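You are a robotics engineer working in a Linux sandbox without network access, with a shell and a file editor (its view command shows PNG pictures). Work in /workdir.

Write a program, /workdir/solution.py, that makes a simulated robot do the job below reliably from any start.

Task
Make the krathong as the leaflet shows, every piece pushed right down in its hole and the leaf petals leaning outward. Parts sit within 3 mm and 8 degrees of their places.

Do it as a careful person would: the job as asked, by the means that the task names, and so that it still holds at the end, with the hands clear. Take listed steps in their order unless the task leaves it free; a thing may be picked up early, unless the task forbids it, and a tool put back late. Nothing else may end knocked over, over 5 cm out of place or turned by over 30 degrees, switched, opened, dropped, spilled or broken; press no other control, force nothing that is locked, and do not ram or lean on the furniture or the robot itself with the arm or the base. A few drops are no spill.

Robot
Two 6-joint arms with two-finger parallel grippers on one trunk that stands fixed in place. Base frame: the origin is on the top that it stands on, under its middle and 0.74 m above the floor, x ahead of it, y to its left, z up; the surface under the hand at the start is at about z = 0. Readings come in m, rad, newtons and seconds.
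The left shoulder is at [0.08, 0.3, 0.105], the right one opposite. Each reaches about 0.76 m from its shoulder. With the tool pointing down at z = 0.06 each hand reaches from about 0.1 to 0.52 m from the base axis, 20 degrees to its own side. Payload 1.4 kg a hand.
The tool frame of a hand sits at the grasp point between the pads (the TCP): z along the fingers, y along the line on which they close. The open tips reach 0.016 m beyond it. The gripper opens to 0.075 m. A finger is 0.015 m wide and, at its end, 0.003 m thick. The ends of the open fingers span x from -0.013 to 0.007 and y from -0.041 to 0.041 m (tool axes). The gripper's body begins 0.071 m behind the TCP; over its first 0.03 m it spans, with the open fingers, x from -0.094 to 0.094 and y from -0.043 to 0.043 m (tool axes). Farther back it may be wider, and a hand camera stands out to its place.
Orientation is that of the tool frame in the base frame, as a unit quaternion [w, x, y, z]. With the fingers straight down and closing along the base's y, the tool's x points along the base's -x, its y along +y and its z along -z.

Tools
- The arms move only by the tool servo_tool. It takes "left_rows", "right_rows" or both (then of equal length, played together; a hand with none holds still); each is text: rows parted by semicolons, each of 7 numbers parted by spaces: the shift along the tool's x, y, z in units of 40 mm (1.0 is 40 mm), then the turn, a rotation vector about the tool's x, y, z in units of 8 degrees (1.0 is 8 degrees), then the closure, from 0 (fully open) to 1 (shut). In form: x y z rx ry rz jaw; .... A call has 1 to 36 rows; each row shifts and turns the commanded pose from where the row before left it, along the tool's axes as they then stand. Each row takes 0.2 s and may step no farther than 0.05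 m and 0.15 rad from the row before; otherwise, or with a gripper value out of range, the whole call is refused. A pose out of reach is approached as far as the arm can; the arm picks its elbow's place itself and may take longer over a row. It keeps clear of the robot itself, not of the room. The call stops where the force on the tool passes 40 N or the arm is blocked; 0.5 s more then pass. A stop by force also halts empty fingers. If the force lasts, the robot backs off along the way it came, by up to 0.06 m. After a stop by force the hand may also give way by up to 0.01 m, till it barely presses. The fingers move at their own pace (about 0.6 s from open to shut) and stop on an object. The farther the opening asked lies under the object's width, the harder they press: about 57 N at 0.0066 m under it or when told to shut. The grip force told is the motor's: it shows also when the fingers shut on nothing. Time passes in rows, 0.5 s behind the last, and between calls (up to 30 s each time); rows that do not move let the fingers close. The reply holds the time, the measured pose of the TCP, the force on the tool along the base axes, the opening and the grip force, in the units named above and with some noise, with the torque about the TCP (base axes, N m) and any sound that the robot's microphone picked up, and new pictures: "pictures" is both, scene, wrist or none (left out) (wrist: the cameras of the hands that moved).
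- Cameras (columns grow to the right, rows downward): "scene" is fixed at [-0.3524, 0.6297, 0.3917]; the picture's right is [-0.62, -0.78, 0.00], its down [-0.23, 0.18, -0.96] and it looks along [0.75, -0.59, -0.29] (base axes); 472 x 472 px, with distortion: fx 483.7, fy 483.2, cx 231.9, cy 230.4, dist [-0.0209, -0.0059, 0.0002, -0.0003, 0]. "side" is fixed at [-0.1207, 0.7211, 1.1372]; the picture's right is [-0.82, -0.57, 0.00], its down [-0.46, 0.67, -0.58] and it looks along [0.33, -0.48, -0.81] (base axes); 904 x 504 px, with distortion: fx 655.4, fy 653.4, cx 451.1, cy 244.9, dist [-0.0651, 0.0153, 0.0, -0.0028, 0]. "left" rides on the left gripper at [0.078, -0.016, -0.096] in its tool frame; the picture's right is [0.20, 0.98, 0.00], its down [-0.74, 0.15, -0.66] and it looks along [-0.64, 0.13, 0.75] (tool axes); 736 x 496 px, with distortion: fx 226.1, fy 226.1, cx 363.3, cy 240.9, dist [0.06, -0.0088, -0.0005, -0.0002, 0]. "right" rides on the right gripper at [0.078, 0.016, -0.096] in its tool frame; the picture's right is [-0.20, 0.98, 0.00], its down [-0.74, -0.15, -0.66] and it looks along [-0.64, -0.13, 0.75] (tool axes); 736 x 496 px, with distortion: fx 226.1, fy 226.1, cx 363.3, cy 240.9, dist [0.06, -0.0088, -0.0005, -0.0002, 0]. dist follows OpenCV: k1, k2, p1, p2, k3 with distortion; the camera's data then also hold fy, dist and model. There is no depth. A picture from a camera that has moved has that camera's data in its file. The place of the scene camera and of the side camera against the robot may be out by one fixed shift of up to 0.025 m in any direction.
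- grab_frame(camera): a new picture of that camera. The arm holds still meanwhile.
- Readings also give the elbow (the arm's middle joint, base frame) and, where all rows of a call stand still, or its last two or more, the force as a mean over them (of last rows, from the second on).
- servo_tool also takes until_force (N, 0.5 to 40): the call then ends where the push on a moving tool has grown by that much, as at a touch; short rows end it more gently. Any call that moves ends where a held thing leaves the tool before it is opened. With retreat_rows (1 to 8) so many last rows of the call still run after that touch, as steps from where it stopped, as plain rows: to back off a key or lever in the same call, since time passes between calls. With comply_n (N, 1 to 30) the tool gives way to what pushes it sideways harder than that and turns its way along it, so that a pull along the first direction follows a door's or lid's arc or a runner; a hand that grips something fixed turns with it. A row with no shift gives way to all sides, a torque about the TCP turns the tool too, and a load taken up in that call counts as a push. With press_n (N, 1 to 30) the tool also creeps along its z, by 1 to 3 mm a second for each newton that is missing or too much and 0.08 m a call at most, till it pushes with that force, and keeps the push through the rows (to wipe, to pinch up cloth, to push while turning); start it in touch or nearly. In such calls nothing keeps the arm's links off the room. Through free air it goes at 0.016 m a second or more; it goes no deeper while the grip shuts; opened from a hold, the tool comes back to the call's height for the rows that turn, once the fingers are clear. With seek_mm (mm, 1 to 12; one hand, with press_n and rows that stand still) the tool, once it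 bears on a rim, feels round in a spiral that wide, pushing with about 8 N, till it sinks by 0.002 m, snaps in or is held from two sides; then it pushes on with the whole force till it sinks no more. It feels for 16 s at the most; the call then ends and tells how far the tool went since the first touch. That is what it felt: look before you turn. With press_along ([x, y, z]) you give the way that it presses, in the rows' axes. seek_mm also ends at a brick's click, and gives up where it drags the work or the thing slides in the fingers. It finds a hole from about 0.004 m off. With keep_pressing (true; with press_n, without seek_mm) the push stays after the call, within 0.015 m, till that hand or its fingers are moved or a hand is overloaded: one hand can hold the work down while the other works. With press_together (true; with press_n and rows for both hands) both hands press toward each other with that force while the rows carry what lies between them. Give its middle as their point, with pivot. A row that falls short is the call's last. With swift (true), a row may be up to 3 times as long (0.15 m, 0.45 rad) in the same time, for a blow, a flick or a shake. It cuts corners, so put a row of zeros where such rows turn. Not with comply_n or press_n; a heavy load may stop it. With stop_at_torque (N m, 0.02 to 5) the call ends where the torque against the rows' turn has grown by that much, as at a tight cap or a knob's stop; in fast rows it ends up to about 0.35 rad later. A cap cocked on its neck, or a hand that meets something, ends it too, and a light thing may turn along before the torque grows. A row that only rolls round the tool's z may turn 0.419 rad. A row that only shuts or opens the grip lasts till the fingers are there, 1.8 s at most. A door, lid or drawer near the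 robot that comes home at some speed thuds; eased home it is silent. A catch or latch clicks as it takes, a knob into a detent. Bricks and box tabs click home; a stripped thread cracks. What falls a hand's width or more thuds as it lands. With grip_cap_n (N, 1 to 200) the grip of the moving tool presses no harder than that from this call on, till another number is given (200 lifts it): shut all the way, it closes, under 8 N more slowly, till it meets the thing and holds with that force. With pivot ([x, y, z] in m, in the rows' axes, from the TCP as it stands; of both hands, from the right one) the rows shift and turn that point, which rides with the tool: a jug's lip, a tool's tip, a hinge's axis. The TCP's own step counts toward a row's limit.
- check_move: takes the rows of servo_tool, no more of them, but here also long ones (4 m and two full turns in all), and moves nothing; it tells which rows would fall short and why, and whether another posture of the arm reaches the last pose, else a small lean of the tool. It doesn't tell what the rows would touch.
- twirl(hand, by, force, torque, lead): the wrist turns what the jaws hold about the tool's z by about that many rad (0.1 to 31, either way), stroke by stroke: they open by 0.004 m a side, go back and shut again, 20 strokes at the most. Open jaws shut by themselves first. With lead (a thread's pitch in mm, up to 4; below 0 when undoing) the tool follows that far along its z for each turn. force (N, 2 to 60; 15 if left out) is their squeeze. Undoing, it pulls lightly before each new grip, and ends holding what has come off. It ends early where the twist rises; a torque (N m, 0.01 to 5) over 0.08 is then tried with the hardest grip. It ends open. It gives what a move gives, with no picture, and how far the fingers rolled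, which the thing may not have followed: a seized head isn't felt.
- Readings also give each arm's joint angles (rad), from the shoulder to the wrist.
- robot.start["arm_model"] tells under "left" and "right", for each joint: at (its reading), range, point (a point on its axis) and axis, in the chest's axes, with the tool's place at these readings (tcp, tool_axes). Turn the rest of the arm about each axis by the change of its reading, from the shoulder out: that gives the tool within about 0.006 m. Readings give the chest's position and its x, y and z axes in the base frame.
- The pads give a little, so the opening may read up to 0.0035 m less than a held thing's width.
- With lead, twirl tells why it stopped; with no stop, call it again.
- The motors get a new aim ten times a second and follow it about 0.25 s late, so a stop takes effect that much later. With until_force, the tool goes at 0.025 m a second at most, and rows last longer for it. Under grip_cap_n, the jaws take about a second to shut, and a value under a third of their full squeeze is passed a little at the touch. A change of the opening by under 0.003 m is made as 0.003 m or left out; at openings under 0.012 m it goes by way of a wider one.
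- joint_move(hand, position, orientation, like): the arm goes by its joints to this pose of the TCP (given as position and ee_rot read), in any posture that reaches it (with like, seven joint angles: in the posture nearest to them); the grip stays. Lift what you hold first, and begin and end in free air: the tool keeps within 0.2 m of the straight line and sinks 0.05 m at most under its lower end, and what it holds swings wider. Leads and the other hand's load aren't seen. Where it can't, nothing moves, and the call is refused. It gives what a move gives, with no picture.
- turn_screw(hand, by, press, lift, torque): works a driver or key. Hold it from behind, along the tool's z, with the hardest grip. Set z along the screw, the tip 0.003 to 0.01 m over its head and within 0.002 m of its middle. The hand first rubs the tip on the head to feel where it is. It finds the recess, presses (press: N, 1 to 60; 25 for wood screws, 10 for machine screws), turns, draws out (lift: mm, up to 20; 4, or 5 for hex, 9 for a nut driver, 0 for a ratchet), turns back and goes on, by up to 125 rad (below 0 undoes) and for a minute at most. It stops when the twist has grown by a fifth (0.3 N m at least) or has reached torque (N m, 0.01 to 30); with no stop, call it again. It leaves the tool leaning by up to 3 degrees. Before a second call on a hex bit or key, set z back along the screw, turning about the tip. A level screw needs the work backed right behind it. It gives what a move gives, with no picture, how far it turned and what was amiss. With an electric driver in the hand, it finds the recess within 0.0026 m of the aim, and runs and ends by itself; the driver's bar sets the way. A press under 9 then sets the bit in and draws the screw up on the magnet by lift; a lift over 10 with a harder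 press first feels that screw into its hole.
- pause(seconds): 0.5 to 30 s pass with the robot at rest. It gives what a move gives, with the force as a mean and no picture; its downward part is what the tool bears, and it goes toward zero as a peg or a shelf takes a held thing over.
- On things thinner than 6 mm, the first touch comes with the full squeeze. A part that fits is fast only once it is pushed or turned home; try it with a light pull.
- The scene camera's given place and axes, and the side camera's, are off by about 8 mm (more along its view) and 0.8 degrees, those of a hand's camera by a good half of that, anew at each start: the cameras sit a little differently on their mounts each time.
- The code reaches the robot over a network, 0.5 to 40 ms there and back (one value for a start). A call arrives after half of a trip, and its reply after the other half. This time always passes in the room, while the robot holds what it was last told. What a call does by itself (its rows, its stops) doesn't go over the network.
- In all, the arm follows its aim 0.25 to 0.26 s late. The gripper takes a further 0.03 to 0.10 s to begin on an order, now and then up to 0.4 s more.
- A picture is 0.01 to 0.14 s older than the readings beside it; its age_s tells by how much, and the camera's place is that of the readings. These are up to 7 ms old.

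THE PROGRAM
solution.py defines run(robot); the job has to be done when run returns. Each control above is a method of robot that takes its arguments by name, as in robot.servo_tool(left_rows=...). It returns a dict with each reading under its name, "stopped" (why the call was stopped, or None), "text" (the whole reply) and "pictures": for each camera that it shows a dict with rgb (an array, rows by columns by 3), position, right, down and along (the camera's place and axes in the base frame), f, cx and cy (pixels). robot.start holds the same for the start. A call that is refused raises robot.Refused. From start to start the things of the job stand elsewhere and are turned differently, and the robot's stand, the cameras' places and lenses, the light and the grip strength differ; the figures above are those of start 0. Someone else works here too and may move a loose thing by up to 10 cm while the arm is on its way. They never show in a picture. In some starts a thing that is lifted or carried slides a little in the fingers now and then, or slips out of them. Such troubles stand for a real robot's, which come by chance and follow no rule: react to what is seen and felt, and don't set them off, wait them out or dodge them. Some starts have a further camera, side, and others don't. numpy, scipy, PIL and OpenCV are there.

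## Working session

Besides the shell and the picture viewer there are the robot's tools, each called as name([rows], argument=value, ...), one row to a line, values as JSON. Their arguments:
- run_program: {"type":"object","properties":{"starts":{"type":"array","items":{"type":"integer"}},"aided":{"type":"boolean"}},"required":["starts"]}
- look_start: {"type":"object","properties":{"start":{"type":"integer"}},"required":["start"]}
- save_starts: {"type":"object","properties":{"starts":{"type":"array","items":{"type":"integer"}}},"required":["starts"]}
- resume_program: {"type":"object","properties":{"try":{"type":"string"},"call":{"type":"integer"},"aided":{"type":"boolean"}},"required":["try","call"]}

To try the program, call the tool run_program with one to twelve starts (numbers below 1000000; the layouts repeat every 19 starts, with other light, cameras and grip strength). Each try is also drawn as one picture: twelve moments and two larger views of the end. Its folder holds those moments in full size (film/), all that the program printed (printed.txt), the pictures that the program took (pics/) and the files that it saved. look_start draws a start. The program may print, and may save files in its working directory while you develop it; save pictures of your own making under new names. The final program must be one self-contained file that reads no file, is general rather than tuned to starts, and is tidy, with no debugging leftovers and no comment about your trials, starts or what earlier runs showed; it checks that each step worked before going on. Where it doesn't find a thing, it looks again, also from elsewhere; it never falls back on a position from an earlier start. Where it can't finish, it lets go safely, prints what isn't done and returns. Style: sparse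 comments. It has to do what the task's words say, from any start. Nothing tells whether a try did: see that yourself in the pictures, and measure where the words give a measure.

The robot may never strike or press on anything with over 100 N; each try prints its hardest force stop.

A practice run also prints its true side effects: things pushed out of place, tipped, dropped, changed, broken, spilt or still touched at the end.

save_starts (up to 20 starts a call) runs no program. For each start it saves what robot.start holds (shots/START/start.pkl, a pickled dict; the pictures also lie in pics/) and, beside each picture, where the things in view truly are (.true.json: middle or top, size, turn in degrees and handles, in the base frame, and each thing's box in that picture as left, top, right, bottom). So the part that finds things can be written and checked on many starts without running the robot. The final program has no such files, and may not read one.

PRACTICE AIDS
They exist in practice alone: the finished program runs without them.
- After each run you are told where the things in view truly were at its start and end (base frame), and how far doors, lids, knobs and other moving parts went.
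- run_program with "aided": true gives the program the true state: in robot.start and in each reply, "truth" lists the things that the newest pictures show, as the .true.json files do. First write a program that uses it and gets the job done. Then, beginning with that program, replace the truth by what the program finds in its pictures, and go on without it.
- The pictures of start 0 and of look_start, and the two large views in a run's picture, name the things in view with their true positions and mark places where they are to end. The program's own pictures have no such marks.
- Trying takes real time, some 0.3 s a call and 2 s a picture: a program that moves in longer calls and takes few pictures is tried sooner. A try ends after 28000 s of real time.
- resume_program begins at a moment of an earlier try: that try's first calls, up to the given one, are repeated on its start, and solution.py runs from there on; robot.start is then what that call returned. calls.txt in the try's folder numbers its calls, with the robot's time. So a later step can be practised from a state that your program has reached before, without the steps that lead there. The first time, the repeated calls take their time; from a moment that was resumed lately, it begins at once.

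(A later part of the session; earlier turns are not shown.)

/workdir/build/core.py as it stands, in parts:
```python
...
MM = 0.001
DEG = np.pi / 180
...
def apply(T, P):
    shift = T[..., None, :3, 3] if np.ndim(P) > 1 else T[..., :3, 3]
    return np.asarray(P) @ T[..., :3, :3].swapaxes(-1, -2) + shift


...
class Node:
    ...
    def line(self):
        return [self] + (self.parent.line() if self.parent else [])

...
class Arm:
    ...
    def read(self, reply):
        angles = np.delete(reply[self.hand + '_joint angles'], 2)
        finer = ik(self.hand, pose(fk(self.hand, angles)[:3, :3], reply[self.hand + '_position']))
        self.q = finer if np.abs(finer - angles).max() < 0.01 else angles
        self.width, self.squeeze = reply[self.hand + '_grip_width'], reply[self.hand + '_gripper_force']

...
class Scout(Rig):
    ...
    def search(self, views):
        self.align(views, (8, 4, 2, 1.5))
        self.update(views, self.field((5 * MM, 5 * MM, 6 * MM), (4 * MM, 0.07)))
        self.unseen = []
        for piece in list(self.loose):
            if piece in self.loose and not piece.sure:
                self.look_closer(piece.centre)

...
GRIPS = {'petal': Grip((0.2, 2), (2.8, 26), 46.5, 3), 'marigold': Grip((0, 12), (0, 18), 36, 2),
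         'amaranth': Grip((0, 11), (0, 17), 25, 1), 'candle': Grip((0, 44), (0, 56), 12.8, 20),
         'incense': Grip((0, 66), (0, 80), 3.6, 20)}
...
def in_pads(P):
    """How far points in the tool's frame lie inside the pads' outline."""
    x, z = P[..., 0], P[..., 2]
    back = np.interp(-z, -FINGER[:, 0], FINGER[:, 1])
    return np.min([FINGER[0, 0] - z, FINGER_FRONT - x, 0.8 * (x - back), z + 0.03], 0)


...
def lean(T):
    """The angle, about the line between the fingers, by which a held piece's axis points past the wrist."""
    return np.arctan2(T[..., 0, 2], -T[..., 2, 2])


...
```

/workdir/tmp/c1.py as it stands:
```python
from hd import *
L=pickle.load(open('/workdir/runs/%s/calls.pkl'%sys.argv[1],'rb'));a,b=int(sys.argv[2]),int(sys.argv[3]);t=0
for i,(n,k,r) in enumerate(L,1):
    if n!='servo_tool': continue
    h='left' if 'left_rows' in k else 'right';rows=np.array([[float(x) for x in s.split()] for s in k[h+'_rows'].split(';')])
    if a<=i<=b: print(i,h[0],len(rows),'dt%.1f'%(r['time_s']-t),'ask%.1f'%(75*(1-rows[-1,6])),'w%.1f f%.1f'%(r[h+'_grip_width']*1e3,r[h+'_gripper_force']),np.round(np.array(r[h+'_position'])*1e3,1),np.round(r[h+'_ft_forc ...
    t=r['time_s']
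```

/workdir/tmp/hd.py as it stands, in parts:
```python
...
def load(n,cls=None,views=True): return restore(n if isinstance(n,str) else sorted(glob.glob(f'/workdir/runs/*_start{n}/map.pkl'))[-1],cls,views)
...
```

View /workdir/tmp/m.png

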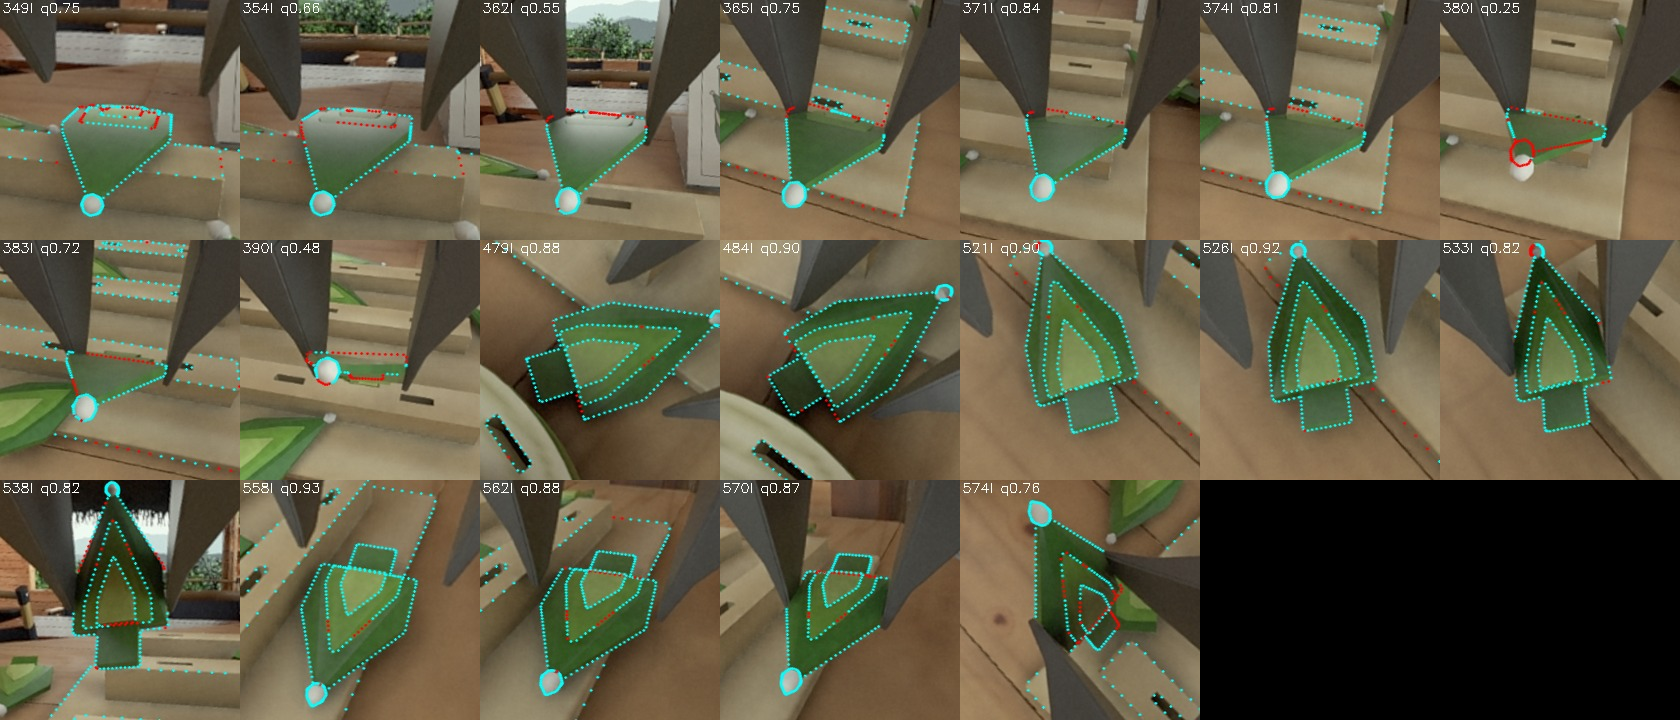

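```bash
cd /workdir/tmp; cat > u1.py <<'EOF'
from hd import *
import re
for run in sorted(glob.glob('/workdir/runs/%s_start*'%sys.argv[1])):
    try: L=open(run+'/log.txt').read().split('\n')
    except: continue
    marks=[(int(s.split()[0]),s,i) for i,s in enumerate(L) if ' == ' in s]
    for (n,s,i),(m,s2,j) in zip(marks,marks[1:]):
        if 'upright' not in s or m-n<6: continue
        A,B=(pickle.load(open(run+'/states/%04d.pkl'%k,'rb')) for k in (n,m));h='left' if 'left' in s else 'right'
        kind,T=A['held'][h];line=apply(T,GRIPS[kind].line);d=in_pads(line);k=d>min(d.max()-MM,0);p=GRIPS[kind].line[k].mean(0)
        out='%s %d %s %s l%d %s pinch z%.0f depth %.1f at x%.0f z%.0f'%(run[-7:],n,kind[:3],h[0],lean(T)/DEG,re.search(r'swing \S+ tilt \d+',s)[0],p[2]*1e3,d.max()*1e3,*apply(T,p)[[0,2]]*1e3)
        q=re.findall(r'q([\d.-]+) moved.* w([\d.]+) f([\d.]+)',' \n'.join(L[i:j]))
        if B['held'][h] and 'left the' not in ' '.join(L[i:j]):
            U=B['held'][h][1];out+=' -> l%d moved %s'%(lean(U)/DEG,((apply(U,p)-apply(T,p))[[0,2]]*1e3).round(1))
        else: out+=' LOST'
        print(out,q[-1] if q else '')
EOF
python u1.py 035; python u1.py 032; python c1.py 035_start1 364 371
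```

```text
_start1 363 pet l l41 swing 49 tilt 34 pinch z10 depth 7.5 at x1 z6 -> l38 moved [-0.1  0.4] ('0.84', '41.5', '3.2')
_start1 372 pet l l38 swing 38 tilt 34 pinch z10 depth 7.4 at x1 z6 -> l27 moved [1. 3.] ('0.25', '41.5', '3.2')
_start1 381 pet l l27 swing 35 tilt 34 pinch z10 depth 5.2 at x2 z9 -> l21 moved [-0.3 -3.5] ('0.48', '41.5', '2.8')
_start1 534 pet l l-84 swing -60 tilt 34 pinch z16 depth 2.9 at x-1 z14 LOST ('0.82', '42.3', '3.1')
_start1 571 pet l l85 swing 69 tilt 41 pinch z18 depth 4.5 at x-0 z12 LOST ('0.76', '40.8', '3.7')
start12 279 mar r l-90 swing -98 tilt 41 pinch z15 depth 9.3 at x-6 z3 -> l-5 moved [ 1.7 -4.5] ('0.64', '32.6', '2.7')
start12 1041 ama r l70 swing 54 tilt 34 pinch z15 depth -4.3 at x2 z21 LOST ('0.78', '20.0', '2.4')
start12 1417 pet l l61 swing 45 tilt 34 pinch z14 depth 2.7 at x3 z14 -> l26 moved [-1.7  3.5] ('0.73', '40.1', '3.9')
start12 1493 pet l l-100 swing -60 tilt 48 pinch z10 depth 3.8 at x-0 z12 -> l-89 moved [-0.2  0.8] ('0.64', '40.5', '3.5')
start12 1502 pet l l-89 swing -57 tilt 34 pinch z10 depth 3.0 at x-1 z13 LOST ('0.69', '40.5', '4.0')
start12 1926 pet l l-69 swing -45 tilt 34 pinch z12 depth 2.1 at x-2 z14 -> l-33 moved [-2.7  4.6] ('0.74', '42.8', '1.8')
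start12 1958 pet l l-35 swing -11 tilt 20 pinch z20 depth -2.1 at x-11 z13 -> l-24 moved [-0.2 -0.3] ('0.81', '42.8', '2.1')
start12 2008 pet l l-75 swing -51 tilt 34 pinch z19 depth 0.7 at x-4 z15 -> l-31 moved [-3.3  2.2] ('0.80', '40.9', '3.2')
start12 2090 pet l l-61 swing -69 tilt 34 pinch z18 depth -0.5 at x-6 z15 LOST ('0.71', '42.5', '2.3')
start12 2919 inc r l-55 swing -15 tilt 20 pinch z73 depth 8.2 at x1 z9 -> l-44 moved [-1.3 -3.4] ('0.80', '3.8', '20.1')
start12 2930 inc r l-44 swing -52 tilt 34 pinch z73 depth 9.8 at x-0 z6 -> l7 moved [ 6.3 -8.3] ('0.86', '4.1', '22.1')
start12 3097 inc r l45 swing 37 tilt 27 pinch z67 depth -3.1 at x10 z-12 LOST ('0.60', '4.3', '18.7')
start12 3105 inc r l45 swing 37 tilt 27 pinch z67 depth -3.0 at x10 z-12 LOST 
start17 914 pet l l-58 swing -34 tilt 34 pinch z22 depth 0.3 at x-6 z14 -> l-30 moved [-1.1  0.6] ('0.53', '39.4', '3.9')
_start2 166 mar r l61 swing 53 tilt 34 pinch z15 depth 5.0 at x2 z10 -> l13 moved [3.  1.1] ('0.84', '30.1', '4.8')
_start2 514 pet r l-93 swing -69 tilt 34 pinch z13 depth 3.9 at x-1 z13 -> l-42 moved [-2.9  4.6] ('0.85', '40.3', '4.3')
_start2 563 pet l l30 swing 38 tilt 34 pinch z18 depth 7.1 at x-0 z8 -> l4 moved [ 2.8 -1.6] ('0.79', '42.3', '2.3')
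_start2 573 pet l l4 swing 12 tilt 20 pinch z17 depth 5.0 at x2 z7 -> l-6 moved [-0.3  1.3] ('0.69', '42.3', '2.1')
_start2 621 pet l l39 swing 47 tilt 34 pinch z18 depth 7.8 at x-2 z8 -> l7 moved [2.8 1.8] ('0.89', '41.6', '2.9')
_start2 632 pet l l7 swing 15 tilt 20 pinch z18 depth 5.8 at x1 z9 -> l0 moved [0.1 0.8] ('0.78', '41.6', '3.0')
_start2 739 pet r l-83 swing -59 tilt 34 pinch z14 depth 2.4 at x-2 z14 LOST ('0.79', '40.9', '3.9')
_start9 78 pet l l-70 swing -22 tilt 20 pinch z12 depth 3.9 at x-2 z12 -> l-48 moved [4.5 6. ] ('0.81', '46.9', '1.8')
364 l 11 dt2.7 ask42.3 w41.5 f3.5 [234.5 182.   75.1] [0. 1. 0.] {}
366 l 11 dt2.8 ask42.3 w41.5 f3.2 [234.7 178.6  48.6] [-0. -1. -0.] {}
367 l 9 dt2.4 ask42.3 w41.5 f3.4 [234.5 179.4  49.2] [-0.  0. -1.] {}
368 l 16 dt3.7 ask42.3 w41.5 f2.8 [238.4 181.4  54.9] [-1. -0. -0.] {}
369 l 9 dt2.3 ask42.3 w41.5 f3.3 [238.6 181.8  55. ] [-4.  0. -0.] {}
370 l 7 dt1.9 ask42.3 w41.5 f3.2 [246.2 178.8  79.3] [-1. -0. -1.] {}
```

```bash
cd /workdir; ls; wc -l prog/*.py dev/*.py
```

```text
build
dev
mk.sh
pics
prog
prog_ctx5
runs
shots
solution.py
src
start0
tmp
   175 prog/a_kin.py
   348 prog/b_fit.py
   136 prog/c_model.py
   291 prog/d_rig.py
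   172 prog/e_see.py
   221 prog/f_find.py
   201 prog/g_scout.py
   341 prog/h_plan.py
   297 prog/i_work.py
    88 prog/j_job.py
    23 dev/bar.py
   161 dev/devlib.py
    16 dev/fine.py
     9 dev/full.py
    31 dev/grips.py
    16 dev/guard.py
     9 dev/survey.py
     9 dev/work.py
  2544 total
```

```bash
cd /workdir; cat prog/c_model.py prog/d_rig.py
```

```text
# ---------------------------------------------------------------- the gripper and the things of the job

# Cuts through a finger: z, x of its back, and y of its inner and outer face beyond half the opening.
FINGER = MM * np.array([[16, -4, 0, 3], [13, -8, 0, 3.5], [1, -17, 0.5, 5.5], [-8, -24, 1, 7.5], [-20, -33, 1.6, 11],
                        [-38, -53, 2.6, 17], [-54, -82, 3.5, 24], [-61, -94, 4, 24], [-70, -94, 4, 24]])
FINGER_FRONT = 6.5 * MM


@functools.lru_cache(None)
def gripper_at(half):
    solids = [Solid(box((-0.094, -0.045, -0.085), (0.005, 0.045, -0.07)))]
    for s in (-1, 1):
        for cuts in (FINGER[:4], FINGER[3:6], FINGER[5:]):
            solids.append(Solid([[x, s * (half + y), z] for z, back, *faces in cuts
                                 for x in (back, FINGER_FRONT) for y in faces]))
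    return Shape(solids)


def gripper(width):
    return gripper_at(round(width / 2, 4))


def finger_balls():
    balls, z = [], FINGER[0, 0] - 1.6 * MM
    while z > FINGER[-1, 0]:
        back, inner, outer = (np.interp(-z, -FINGER[:, 0], FINGER[:, k]) for k in (1, 2, 3))
        r = (outer - inner) / 2
        xs = np.linspace(back + r, FINGER_FRONT - r, int((FINGER_FRONT - back - 2 * r) / (1.5 * r + MM)) + 2)
        balls += [[x, inner + r, z, r + 0.05 * max(0, 5 * MM - z)] for x in xs]
        z -= 1.4 * r + 0.7 * MM
    return np.array(balls)


FINGER_BALLS = finger_balls()
BODY_BALLS = MM * np.array([[x, y, -79, 13] for x in range(-86, 0, 16) for y in range(-36, 37, 18)]
                           + [[-44, 0, z, 35] for z in range(-112, -180, -22)]
                           + [[x, -x / 5, -118, 10] for x in range(-5, 70, 12)] + [[88, -18, -110, 24]])


def hand_balls(hand, width, load=None):
    """Balls that fill a hand and its load, for one opening or many."""
    fixed = np.vstack([BODY_BALLS * [1, SIDE[hand], 1, 1]] + ([] if load is None else [load]))
    finger = FINGER_BALLS + np.multiply.outer(width, [[0, 0.5, 0, 0]])
    return np.concatenate([finger, finger * [1, -1, 1, 1], np.broadcast_to(fixed, np.shape(width) + fixed.shape)], -2)


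BASE_TOP, BASE_RADIUS, BASE_COLOUR = 40 * MM, 92 * MM, (150, 148, 112)


def circle_of(kind, radius, count, start=0.0):
    angles = start + 2 * np.pi * np.arange(count) / count
    return [(kind, pose(turn(EZ, a - np.pi / 2), radius * polar(a))) for a in angles]


# A hole's frame lies in the base's top, with its y pointing outward.
HOLES = (circle_of('marigold', 49 * MM, 3, np.pi / 3) + circle_of('amaranth', 54 * MM, 3)
         + circle_of('petal', 81 * MM, 9) + circle_of('candle', 0, 1) + circle_of('incense', 27 * MM, 3))
MOUTHS = {'marigold': ring(3.5 * MM, n=10), 'amaranth': ring(2.85 * MM, n=8), 'candle': ring(6.25 * MM),
          'incense': ring(2.15 * MM, n=8),
          'petal': MM * np.array([[10.25, -2.35, 0], [10.25, 2.35, 0], [-10.25, 2.35, 0], [-10.25, -2.35, 0]])}


@functools.lru_cache(None)
def base_shape(filled=()):
    marks = [(apply(T, MOUTHS[kind]), EZ, 'dark') for k, (kind, T) in enumerate(HOLES) if k not in filled]
    return Shape([Solid(lathe([(BASE_RADIUS, -BASE_TOP), (BASE_RADIUS, 0)], 36))], marks)


def mirrored(half):
    half = np.array(half, float)
    return np.vstack([half, half[::-1] * [-1, 1, 1]])


# A piece's frame is that of its hole when it is right down. Parts are given in mm.
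PETAL_LAYERS = [[(17, 3.4, 0.7), (16.9, 5, 12.3), (1.3, 15.8, 49.3)], [(9.5, 4.6, 0.8), (9.3, 6.6, 12.5), (0.5, 12.2, 30.3)],
                [(17.5, -3.7, 0.5), (16.5, 0.5, 25.4)], [(9.9, -4.7, 0.7), (8.8, -2, 17.3)]]
PARTS = {
    'petal': [('green', box((-10, -1.5, -16.4), (10, 1.5, 1))),
              ('green', mirrored([(23.2, -2.3, 0), (23.2, 2.3, 0), (23.4, 1, 27.5), (23.4, 4.9, 27.5),
                                  (2.3, 16.1, 64.2), (2.3, 18.3, 64.2)])),
              ('white', lathe([(2, -3.2), (3.6, -0.7), (2.9, 1.6), (0.4, 4.1)], 8) + [0, 19.1, 67.4])],
    'marigold': [('green', lathe([(3.1, -16), (3.1, 2)], 10)), ('green', lathe([(5.2, 0.3), (7.8, 5)], 10)),
                 ('orange', lathe([(7, 5), (16.6, 9.5), (18.8, 14.2), (17, 21.5), (9.8, 26.8), (3, 28.7)], 14))],
    'amaranth': [('green', lathe([(2.55, -16.2), (2.55, 2)], 10)), ('green', lathe([(2.55, -1.5), (6.2, 3.6)], 10)),
                 ('purple', lathe([(5.3, 2.3), (12.2, 9.1), (13.1, 13.6), (10.9, 20.3), (6.2, 25.8)], 12))],
    'candle': [('yellow', lathe([(6.4, -17), (6.4, 72.4)], 14)), ('white', lathe([(1, 72.4), (1, 81)], 6))],
    'incense': [('red', lathe([(1.9, -17), (1.9, 7.7)], 8)), ('tan', lathe([(1.8, 7.7), (1.8, 105.4)], 8))]}


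@functools.lru_cache(None)
def piece_shape(kind, squash=1.0):
    """A piece, narrowed along its x as in a grip."""
    scale, marks = MM * np.array([squash, 1, 1]), []
    for k, layer in enumerate(PETAL_LAYERS if kind == 'petal' else ()):
        corners = mirrored(layer)[::-1 if k < 2 else 1] * scale
        marks.append((corners, unit(np.cross(corners, np.roll(corners, -1, 0)).sum(0)), 'light'))
    return Shape([Solid(points * scale, colour) for colour, points in PARTS[kind]], marks)


BOARD, RACK_TOP = MM * np.array([137, 150, 8.5]), 28.5 * MM
# A rack's bars: place, length, the kind of each hole, and the holes' spacing.
RACKS = {'left': [(x * MM, 250 * MM, ['petal'] * 3, 85 * MM) for x in (-85, 0, 85)],
         'right': [(-85 * MM, 230 * MM, ['marigold'] * 3, 80 * MM), (0, 230 * MM, ['amaranth'] * 3, 80 * MM),
                   (85 * MM, 250 * MM, ['incense'] * 3 + ['candle'], 60 * MM)]}


def rack_holes(side):
    return [(kind, pose(turn(EZ, -np.pi / 2), (x, (k - (len(kinds) - 1) / 2) * spacing, RACK_TOP)))
            for x, _, kinds, spacing in RACKS[side] for k, kind in enumerate(kinds)]


@functools.lru_cache(None)
def rack_shape(side):
    tops = [np.array([[1, 1, 0], [-1, 1, 0], [-1, -1, 0], [1, -1, 0]]) * [13 * MM, length / 2, 0] + [x, 0, RACK_TOP]
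            for x, length, _, _ in RACKS[side]]
    solids = [Solid(box(-BOARD * [1, 1, 0], BOARD), 'pale')] + [Solid(np.vstack([top, top * [1, 1, 0]])) for top in tops]
    marks = [(top, EZ, 'light') for top in tops] + [(apply(T, MOUTHS[kind]), EZ, 'dark') for kind, T in rack_holes(side)]
    return Shape(solids, marks, 7 * MM)


class Holder(Thing):
    """The base or a rack."""

    def __init__(self, shape, holes, T, spread=None):
        super().__init__(shape, T, spread)
        self.holes = holes


def block(low, high, T=np.eye(4)):
    return Thing(Shape([Solid(box(low, high))]), T)


# The trunk's pole and foot, and the plates under the arms.
STAND = [Thing(Shape([Solid(lathe([(r, 0), (r, top)], 8) - 0.03 * EX)])) for r, top in ((0.025, 1), (0.055, 0.07))]
STAND += [block((0.025, y - 0.1, -0.01), (0.095, y + 0.1, 0.004)) for y in (-0.3, 0.3)]

# ---------------------------------------------------------------- the arms

OPEN = 75 * MM
ROOM, FAR = 10 * MM, 35 * MM
PARK = np.array([0, -0.35, 1.6, 1.3, 1.57, 0])
SHAKE = 0.012 * np.array([1, 1, -1.4, 0.8, -1, 1])
# What the readings may be out by: joint zeros, the foot's pose, the camera's pose on the hand, and sag.
ERROR_SPREAD = np.r_[DEG * np.array([1, 1, 1, 4, 4, 2]), [12 * MM] * 3, [DEG] * 3, [6 * MM] * 3, [0.5 * DEG] * 3,
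                     [0.3 * DEG] * 4]


class Arm:
    def __init__(self, hand, start):
        self.hand, self.error, self.held = hand, np.zeros(len(ERROR_SPREAD)), None
        self.gains = np.ones(3, np.float32)
        # Near its present posture: how a picture has corrected the pose, and how far the aim must lead the tool.
        self.drift, self.lead = np.eye(4), np.zeros(3)
        self.read(start)
        self.aim, self.asked = self.q, OPEN
        picture = start['pictures'][hand]
        self.lens = Lens(picture)
        self.given_mount = inv(fk(hand, self.q)) @ camera_pose(picture)

    def read(self, reply):
        angles = np.delete(reply[self.hand + '_joint angles'], 2)
        finer = ik(self.hand, pose(fk(self.hand, angles)[:3, :3], reply[self.hand + '_position']))
        self.q = finer if np.abs(finer - angles).max() < 0.01 else angles
        self.width, self.squeeze = reply[self.hand + '_grip_width'], reply[self.hand + '_gripper_force']

    def offsets(self, q, error):
        fore = q[..., 1] + q[..., 2] - np.pi / 2
        sag = np.zeros(np.shape(q))
        sag[..., 1] = error[18] * np.sin(q[..., 1]) + error[19] * np.cos(fore)
        sag[..., 2] = error[20] * np.cos(fore)
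        sag[..., 3] = error[21] * np.cos(fore + q[..., 3])
        return error[:6] + sag

    def stand(self, error):
        return self.drift @ pose(p=foot(self.hand)) @ twist(error[6:12]) @ pose(p=-foot(self.hand))

    def mount(self, error=None):
        return self.given_mount @ twist((self.error if error is None else error)[12:18])

    def tool(self, q=None, error=None):
        """Where the tool truly is at these readings."""
        q, error = self.q if q is None else q, self.error if error is None else error
        return self.stand(error) @ fk(self.hand, q + self.offsets(q, error))

    def joints(self, T):
        """The readings at which the tool truly is at these poses."""
        q = ik(self.hand, inv(self.stand(self.error)) @ T)
        return q - self.offsets(q - self.error[:6], self.error)

    def balls(self, q, width, load=None):
        """Centres and radii of balls that fill the arm: the links first, then the hand and its load."""
        stand, local = self.stand(self.error), hand_balls(self.hand, width, load)
        tool, points = chain(self.hand, q + self.offsets(q, self.error))
        up = np.cross(points[:, 4] - points[:, 3], np.cross(EZ, points[:, 0] - foot(self.hand)))
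        corner = points[:, 1] + 0.035 * unit(points[:, 2] - points[:, 1] + 0.2 * (points[:, 1] - points[:, 0]))
        links = np.concatenate([LINK_BLEND @ points, np.stack([corner, points[:, 4] + 0.055 * unit(up)], 1)], 1)
        centres = np.concatenate([links, apply(tool, local[..., :3])], 1)
        return apply(stand, centres), np.r_[LINK_RADII, hand_balls(self.hand, 0, load)[:, 3]]

    def blockers(self, joints=5):
        """The arm as it hides things from a camera, up to a joint or whole."""
        points = np.vstack([foot(self.hand), chain(self.hand, self.q + self.offsets(self.q, self.error))[1][:joints]])
        links = [Solid(np.vstack([a + 0.04 * BEVELS, b + 0.04 * BEVELS])) for a, b in zip(points, points[1:])]
        motor = Shape([Solid(lathe([(0.033, -0.08), (0.033, -0.2)], 8) - CRANK * EX),
                       Solid(box((0, -0.034, -0.122), (0.104, 0.01, -0.09)) * [1, SIDE[self.hand], 1])])
        hand = [Thing(motor, self.tool()), Thing(gripper(self.width), self.tool())]
        return [Thing(Shape(links), self.stand(self.error))] + hand * (joints == 5)


def link_balls():
    ends = np.eye(5)
    blend = [(1 - s) * ends[a] + s * ends[a + 1] for a, count in enumerate((6, 2, 5, 2)) for s in np.arange(count) / count]
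    return np.array(blend + [ends[4]]), MM * np.array([60] + [48] * 5 + [55] * 2 + [45] * 5 + [52] * 3 + [55, 48])


LINK_BLEND, LINK_RADII = link_balls()
LINKS = len(LINK_RADII)


class Balls:
    """An arm as an obstacle."""

    def __init__(self, centres, radii):
        self.centres, self.radii = centres, radii
        self.points = np.vstack([centres - radii[:, None], centres + radii[:, None]])

    def distance(self, P):
        return (cdist(P, self.centres) - self.radii).min(1)


def gaps(centres, radii, things):
    """The gap between each ball and the nearest thing or the table, up to FAR."""
    flat, r = centres.reshape(-1, 3), np.broadcast_to(radii, centres.shape[:-1]).ravel()
    out = np.minimum(flat[:, 2] - r, FAR)
    low = np.flatnonzero(flat[:, 2] - r < 0.15 + FAR)
    for thing in things:
        T = thing.T
        corners = apply(T, thing.shape.points)
        a, b = corners.min(0), corners.max(0)
        near = low if b[2] < 0.15 else np.arange(len(flat))
        for k in (1, 0, 2):
            near = near[np.abs(flat[near, k] - (a[k] + b[k]) / 2) - r[near] < (b[k] - a[k]) / 2 + FAR]
        if len(near):
            out[near] = np.minimum(out[near], thing.shape.distance(apply(inv(T), flat[near])) - r[near])
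    return out.reshape(centres.shape[:-1])


def rod_distance(P, a, b):
    t = (((P - a) * (b - a)).sum(-1) / ((b - a) ** 2).sum(-1)).clip(0, 1)
    return norm(P - a - t[..., None] * (b - a))


class Rig:
    """Moves the arms round what is known to be on the table."""

    def __init__(self, robot):
        self.robot = robot
        self.left, self.right = Arm('left', robot.start), Arm('right', robot.start)
        self.arms = (self.left, self.right)

    def other(self, arm):
        return self.right if arm is self.left else self.left

    def obstacles(self):
        raise NotImplementedError

    def load(self, arm):
        return None

    def as_obstacle(self, arm, q=None, width=None):
        centres, radii = arm.balls((arm.q if q is None else q)[None], arm.width if width is None else width,
                                   self.load(arm))
        return Thing(Balls(centres[0], radii + 8 * MM))

    def room(self, arm, q, width, things, load=None, each=False):
        """The least gap between the arm, in each of these postures, and the things or the robot's own stand."""
        centres, radii = arm.balls(q, width, load)
        out = gaps(centres[:, 2:], radii[2:], things)
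        hand, r = centres[:, LINKS:], radii[LINKS:]
        own = np.minimum(rod_distance(hand, foot(arm.hand), foot(arm.hand) + SHOULDER_Z * EZ) - 0.042,
                         rod_distance(hand, centres[:, :1], centres[:, 6:7]) - 0.045)
        out = np.minimum(out[:, LINKS - 2:], np.minimum(own - r, out[:, :LINKS - 2].min(1, keepdims=True)))
        return out if each else out.min(1)

    def rows(self, arm, path, width):
        T = fk(arm.hand, np.vstack([arm.aim, path]))
        steps = untwist(inv(T[:-1]) @ T[1:]) / np.repeat([40 * MM, 8 * DEG], 3)
        return ';'.join(' '.join('%.6f' % v for v in [*step, 1 - width / OPEN]) for step in steps)

    def play(self, arm, path, **options):
        for k in range(0, len(path), 36):
            part = np.array(path[k:k + 36])
            reply = self.robot.servo_tool(**{arm.hand + '_rows': self.rows(arm, part, arm.asked)}, **options)
            for each in self.arms:
                each.read(reply)
            trouble = reply['stopped'] or next((v for key, v in reply.items() if 'out of reach' in key), None)
            arm.aim = arm.q if trouble else part[-1]
            if trouble:
                raise Setback(trouble)

    def grip(self, arm, width, **options):
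        arm.asked = width
        with contextlib.suppress(Setback):
            self.play(arm, [arm.aim], **options)

    def slide(self, arm, stops, step=8 * MM, shake=0.0, **options):
        """Goes along straight lines, bent only where a joint would pass its limit. Shaking undoes the joints' friction."""
        stops = [arm.tool(arm.aim), *shifted(np.reshape(stops, (-1, 4, 4)), arm.lead)]
        path = arm.joints(np.vstack([straight(A, B, step) for A, B in zip(stops, stops[1:])]))
        if slack(path).min() < -0.15:
            raise Setback('out of reach')
        if shake:
            path = np.vstack([path] + [path[-1]] * 8)
            k = np.arange(len(path))[::-1, None]
            path = path + shake * SHAKE * (-1) ** k * np.minimum(k / 8, 1) * ((k <= 8) | (step < MM))
        self.play(arm, path.clip(Q_LOW, Q_HIGH), **options)

    def settle(self, arm, T, within=0.7 * MM, point=np.zeros(3), shake=0.8):
        """Corrects the aim till the readings put this point of the tool in its place."""
        for gain in (0.7, 0.5, 0.4, 0.3):
            self.slide(arm, T, shake=shake)
            miss = apply(T, point) - apply(arm.tool(), point)
            if norm(miss * [1, 1, 0.5]) < within:
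                break
            arm.lead = (arm.lead + gain * miss).clip(-12 * MM, 12 * MM)

    def raised(self, arm, q, rise):
        """A posture with the tool higher by so much, leaning outward as far as it has to."""
        T = arm.tool(q)
        axis = unit(np.cross(T[:3, 3] - foot(arm.hand), EZ))
        options = arm.joints(pose(turn(axis, DEG * np.arange(0, 60, 2)) @ T[:3, :3], T[:3, 3] + rise * EZ))
        fine = slack(options) > 0.01
        return options[np.argmax(fine)] if fine.any() else q

    def trace(self, arm, stops, width, things):
        """Postures at short steps through the stops, the way covered, and the room at each."""
        path = [stops[0][None]]
        for a, b in zip(stops, stops[1:]):
            n = int(np.abs(b - a) @ [0.45, 0.45, 0.35, 0.25, 0.2, 0.12] / (9 * MM)) + 1
            path.append(a + (b - a) * np.arange(1, n + 1)[:, None] / n)
        path = np.vstack(path)
        T = fk(arm.hand, path)
        far, wide = gap(T[:-1], T[1:])
        way = np.r_[0, np.cumsum(np.maximum(far, 0.3 * wide))]
        return path, way, self.room(arm, path, width, things, self.load(arm))

    def route(self, arm, goal, things):
        """Rows to the goal that keep clear of the things; short ones where it is tight."""
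        start, width = arm.aim, max(arm.asked, arm.width)
        ends = np.minimum(self.room(arm, np.array([start, goal]), width, things, self.load(arm)), ROOM) - 1.5 * MM
        best = None
        for attempt in range(70):
            rises = RNG.uniform(0.01, 0.07 if attempt < 8 else 0.2, 2)
            stops = [self.raised(arm, q, rise) for q, rise in zip((start, goal), rises)] if attempt else []
            if attempt > 20:
                middle = (stops[0] + stops[1]) / 2 + RNG.normal([0, -0.3, 0, 0, 0, 0], 0.3)
                stops.insert(1, middle.clip(Q_LOW + 0.02, Q_HIGH - 0.02))
            path, way, room = self.trace(arm, [start, *stops, goal], width, things)
            need = np.minimum(ROOM, np.minimum(ends[0] + 0.1 * way, ends[1] + 0.1 * (way[-1] - way)))
            if (room >= need).all():
                best = path, way, room
                break
        if best is None:
            return None
        path, way, room = best
        pace = np.minimum(1.1 * ndimage.minimum_filter1d(room, 5), 12 * MM + 0.6 * (way[-1] - way)).clip(8 * MM, 38 * MM)
        ticks = np.r_[0, np.cumsum(np.diff(way) / pace[1:])]
        at = np.linspace(0, ticks[-1], int(ticks[-1]) + 2)[1:]
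        return np.stack([np.interp(at, ticks, angles) for angles in path.T], -1)

    def travel(self, arm, goal, things=None, make_way=False):
        if np.isnan(goal).any():
            raise Setback('out of reach')
        other, goal = self.other(arm), goal.clip(Q_LOW, Q_HIGH)
        things = self.obstacles() if things is None else things
        if make_way and self.apart(arm, goal, other, other.q, False) < 6 * ROOM:
            self.travel(other, PARK)
        arm.drift, arm.lead = np.eye(4), np.zeros(3)
        path = self.route(arm, goal, things + [self.as_obstacle(other)])
        if path is None and make_way:
            self.travel(other, PARK)
            path = self.route(arm, goal, things + [self.as_obstacle(other)])
        if path is None:
            raise Setback('no clear way for the %s arm' % arm.hand)
        self.play(arm, [*path, goal, goal])

    def apart(self, arm, q, other, other_q, meeting=True):
        """The gap between the arms; where the hands are meeting, that between them is left out."""
        (a, ra), (b, rb) = arm.balls(q[None], OPEN), other.balls(other_q[None], OPEN)
        between = cdist(a[0], b[0]) - ra[:, None] - rb
        return min(between[:LINKS].min(), between[:, :LINKS].min()) if meeting else between.min()

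    def look(self, arm):
        other = self.other(arm)
        for _ in range(3):
            picture = self.robot.grab_frame(camera=arm.hand)['pictures'][arm.hand]
            if gap(camera_pose(picture), fk(arm.hand, arm.q) @ arm.given_mount)[1] < 0.22 * DEG:
                break
            self.play(arm, [arm.aim])
        return View(arm, picture['rgb'], arm.blockers(3) + other.blockers())

    def viewpoints(self, arm, targets, distance, elevation, most=250, also=()):
        """Clear postures from which the hand's camera has one of the targets in its picture."""
        count, targets = 30000, np.atleast_2d(targets)
        targets = targets[RNG.integers(len(targets), size=count)]
        pitch, yaw, roll = RNG.uniform([0.2, -1, -2], [2.1, 1, 2], (count, 3)).T
        R = (turn(EZ, heading(targets - foot(arm.hand)) + RNG.normal(0, 0.3, count)) @ turn(EY, pitch)
             @ turn(EZ, yaw) @ turn(EX, roll) @ TOOL_AT_REST @ arm.mount()[:3, :3])
        spot = np.c_[RNG.uniform([-0.9, -0.8], [0.9, 0.1], (count, 2)), np.ones(count)]
        ray = (R @ unit(spot)[..., None])[..., 0]
        k = np.abs(np.arcsin(-ray[:, 2]) / DEG - np.mean(elevation)) < np.ptp(elevation) / 2
        q = arm.joints(pose(R, targets - RNG.uniform(*distance, (count, 1)) * ray)[k] @ inv(arm.mount()))
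        q = q[slack(q) > 0.04][:most]
        if not len(q):
            return q
        things = [*self.obstacles(), self.as_obstacle(self.other(arm)), *also]
        return q[self.room(arm, q, arm.asked, things, self.load(arm)) > ROOM + 2 * MM]

    def in_sight(self, arm, q, points, margin=15):
        """Which points the camera has in its picture, past its own fingers, in each posture."""
        local = apply(inv(arm.tool(q)), points)
        mount = arm.mount()
        seen = arm.lens.covers(apply(inv(mount), local), margin)
        seen[seen] = ~gripper(arm.asked).crossed(mount[:3, 3], local[seen], 3 * MM)
        return seen
```

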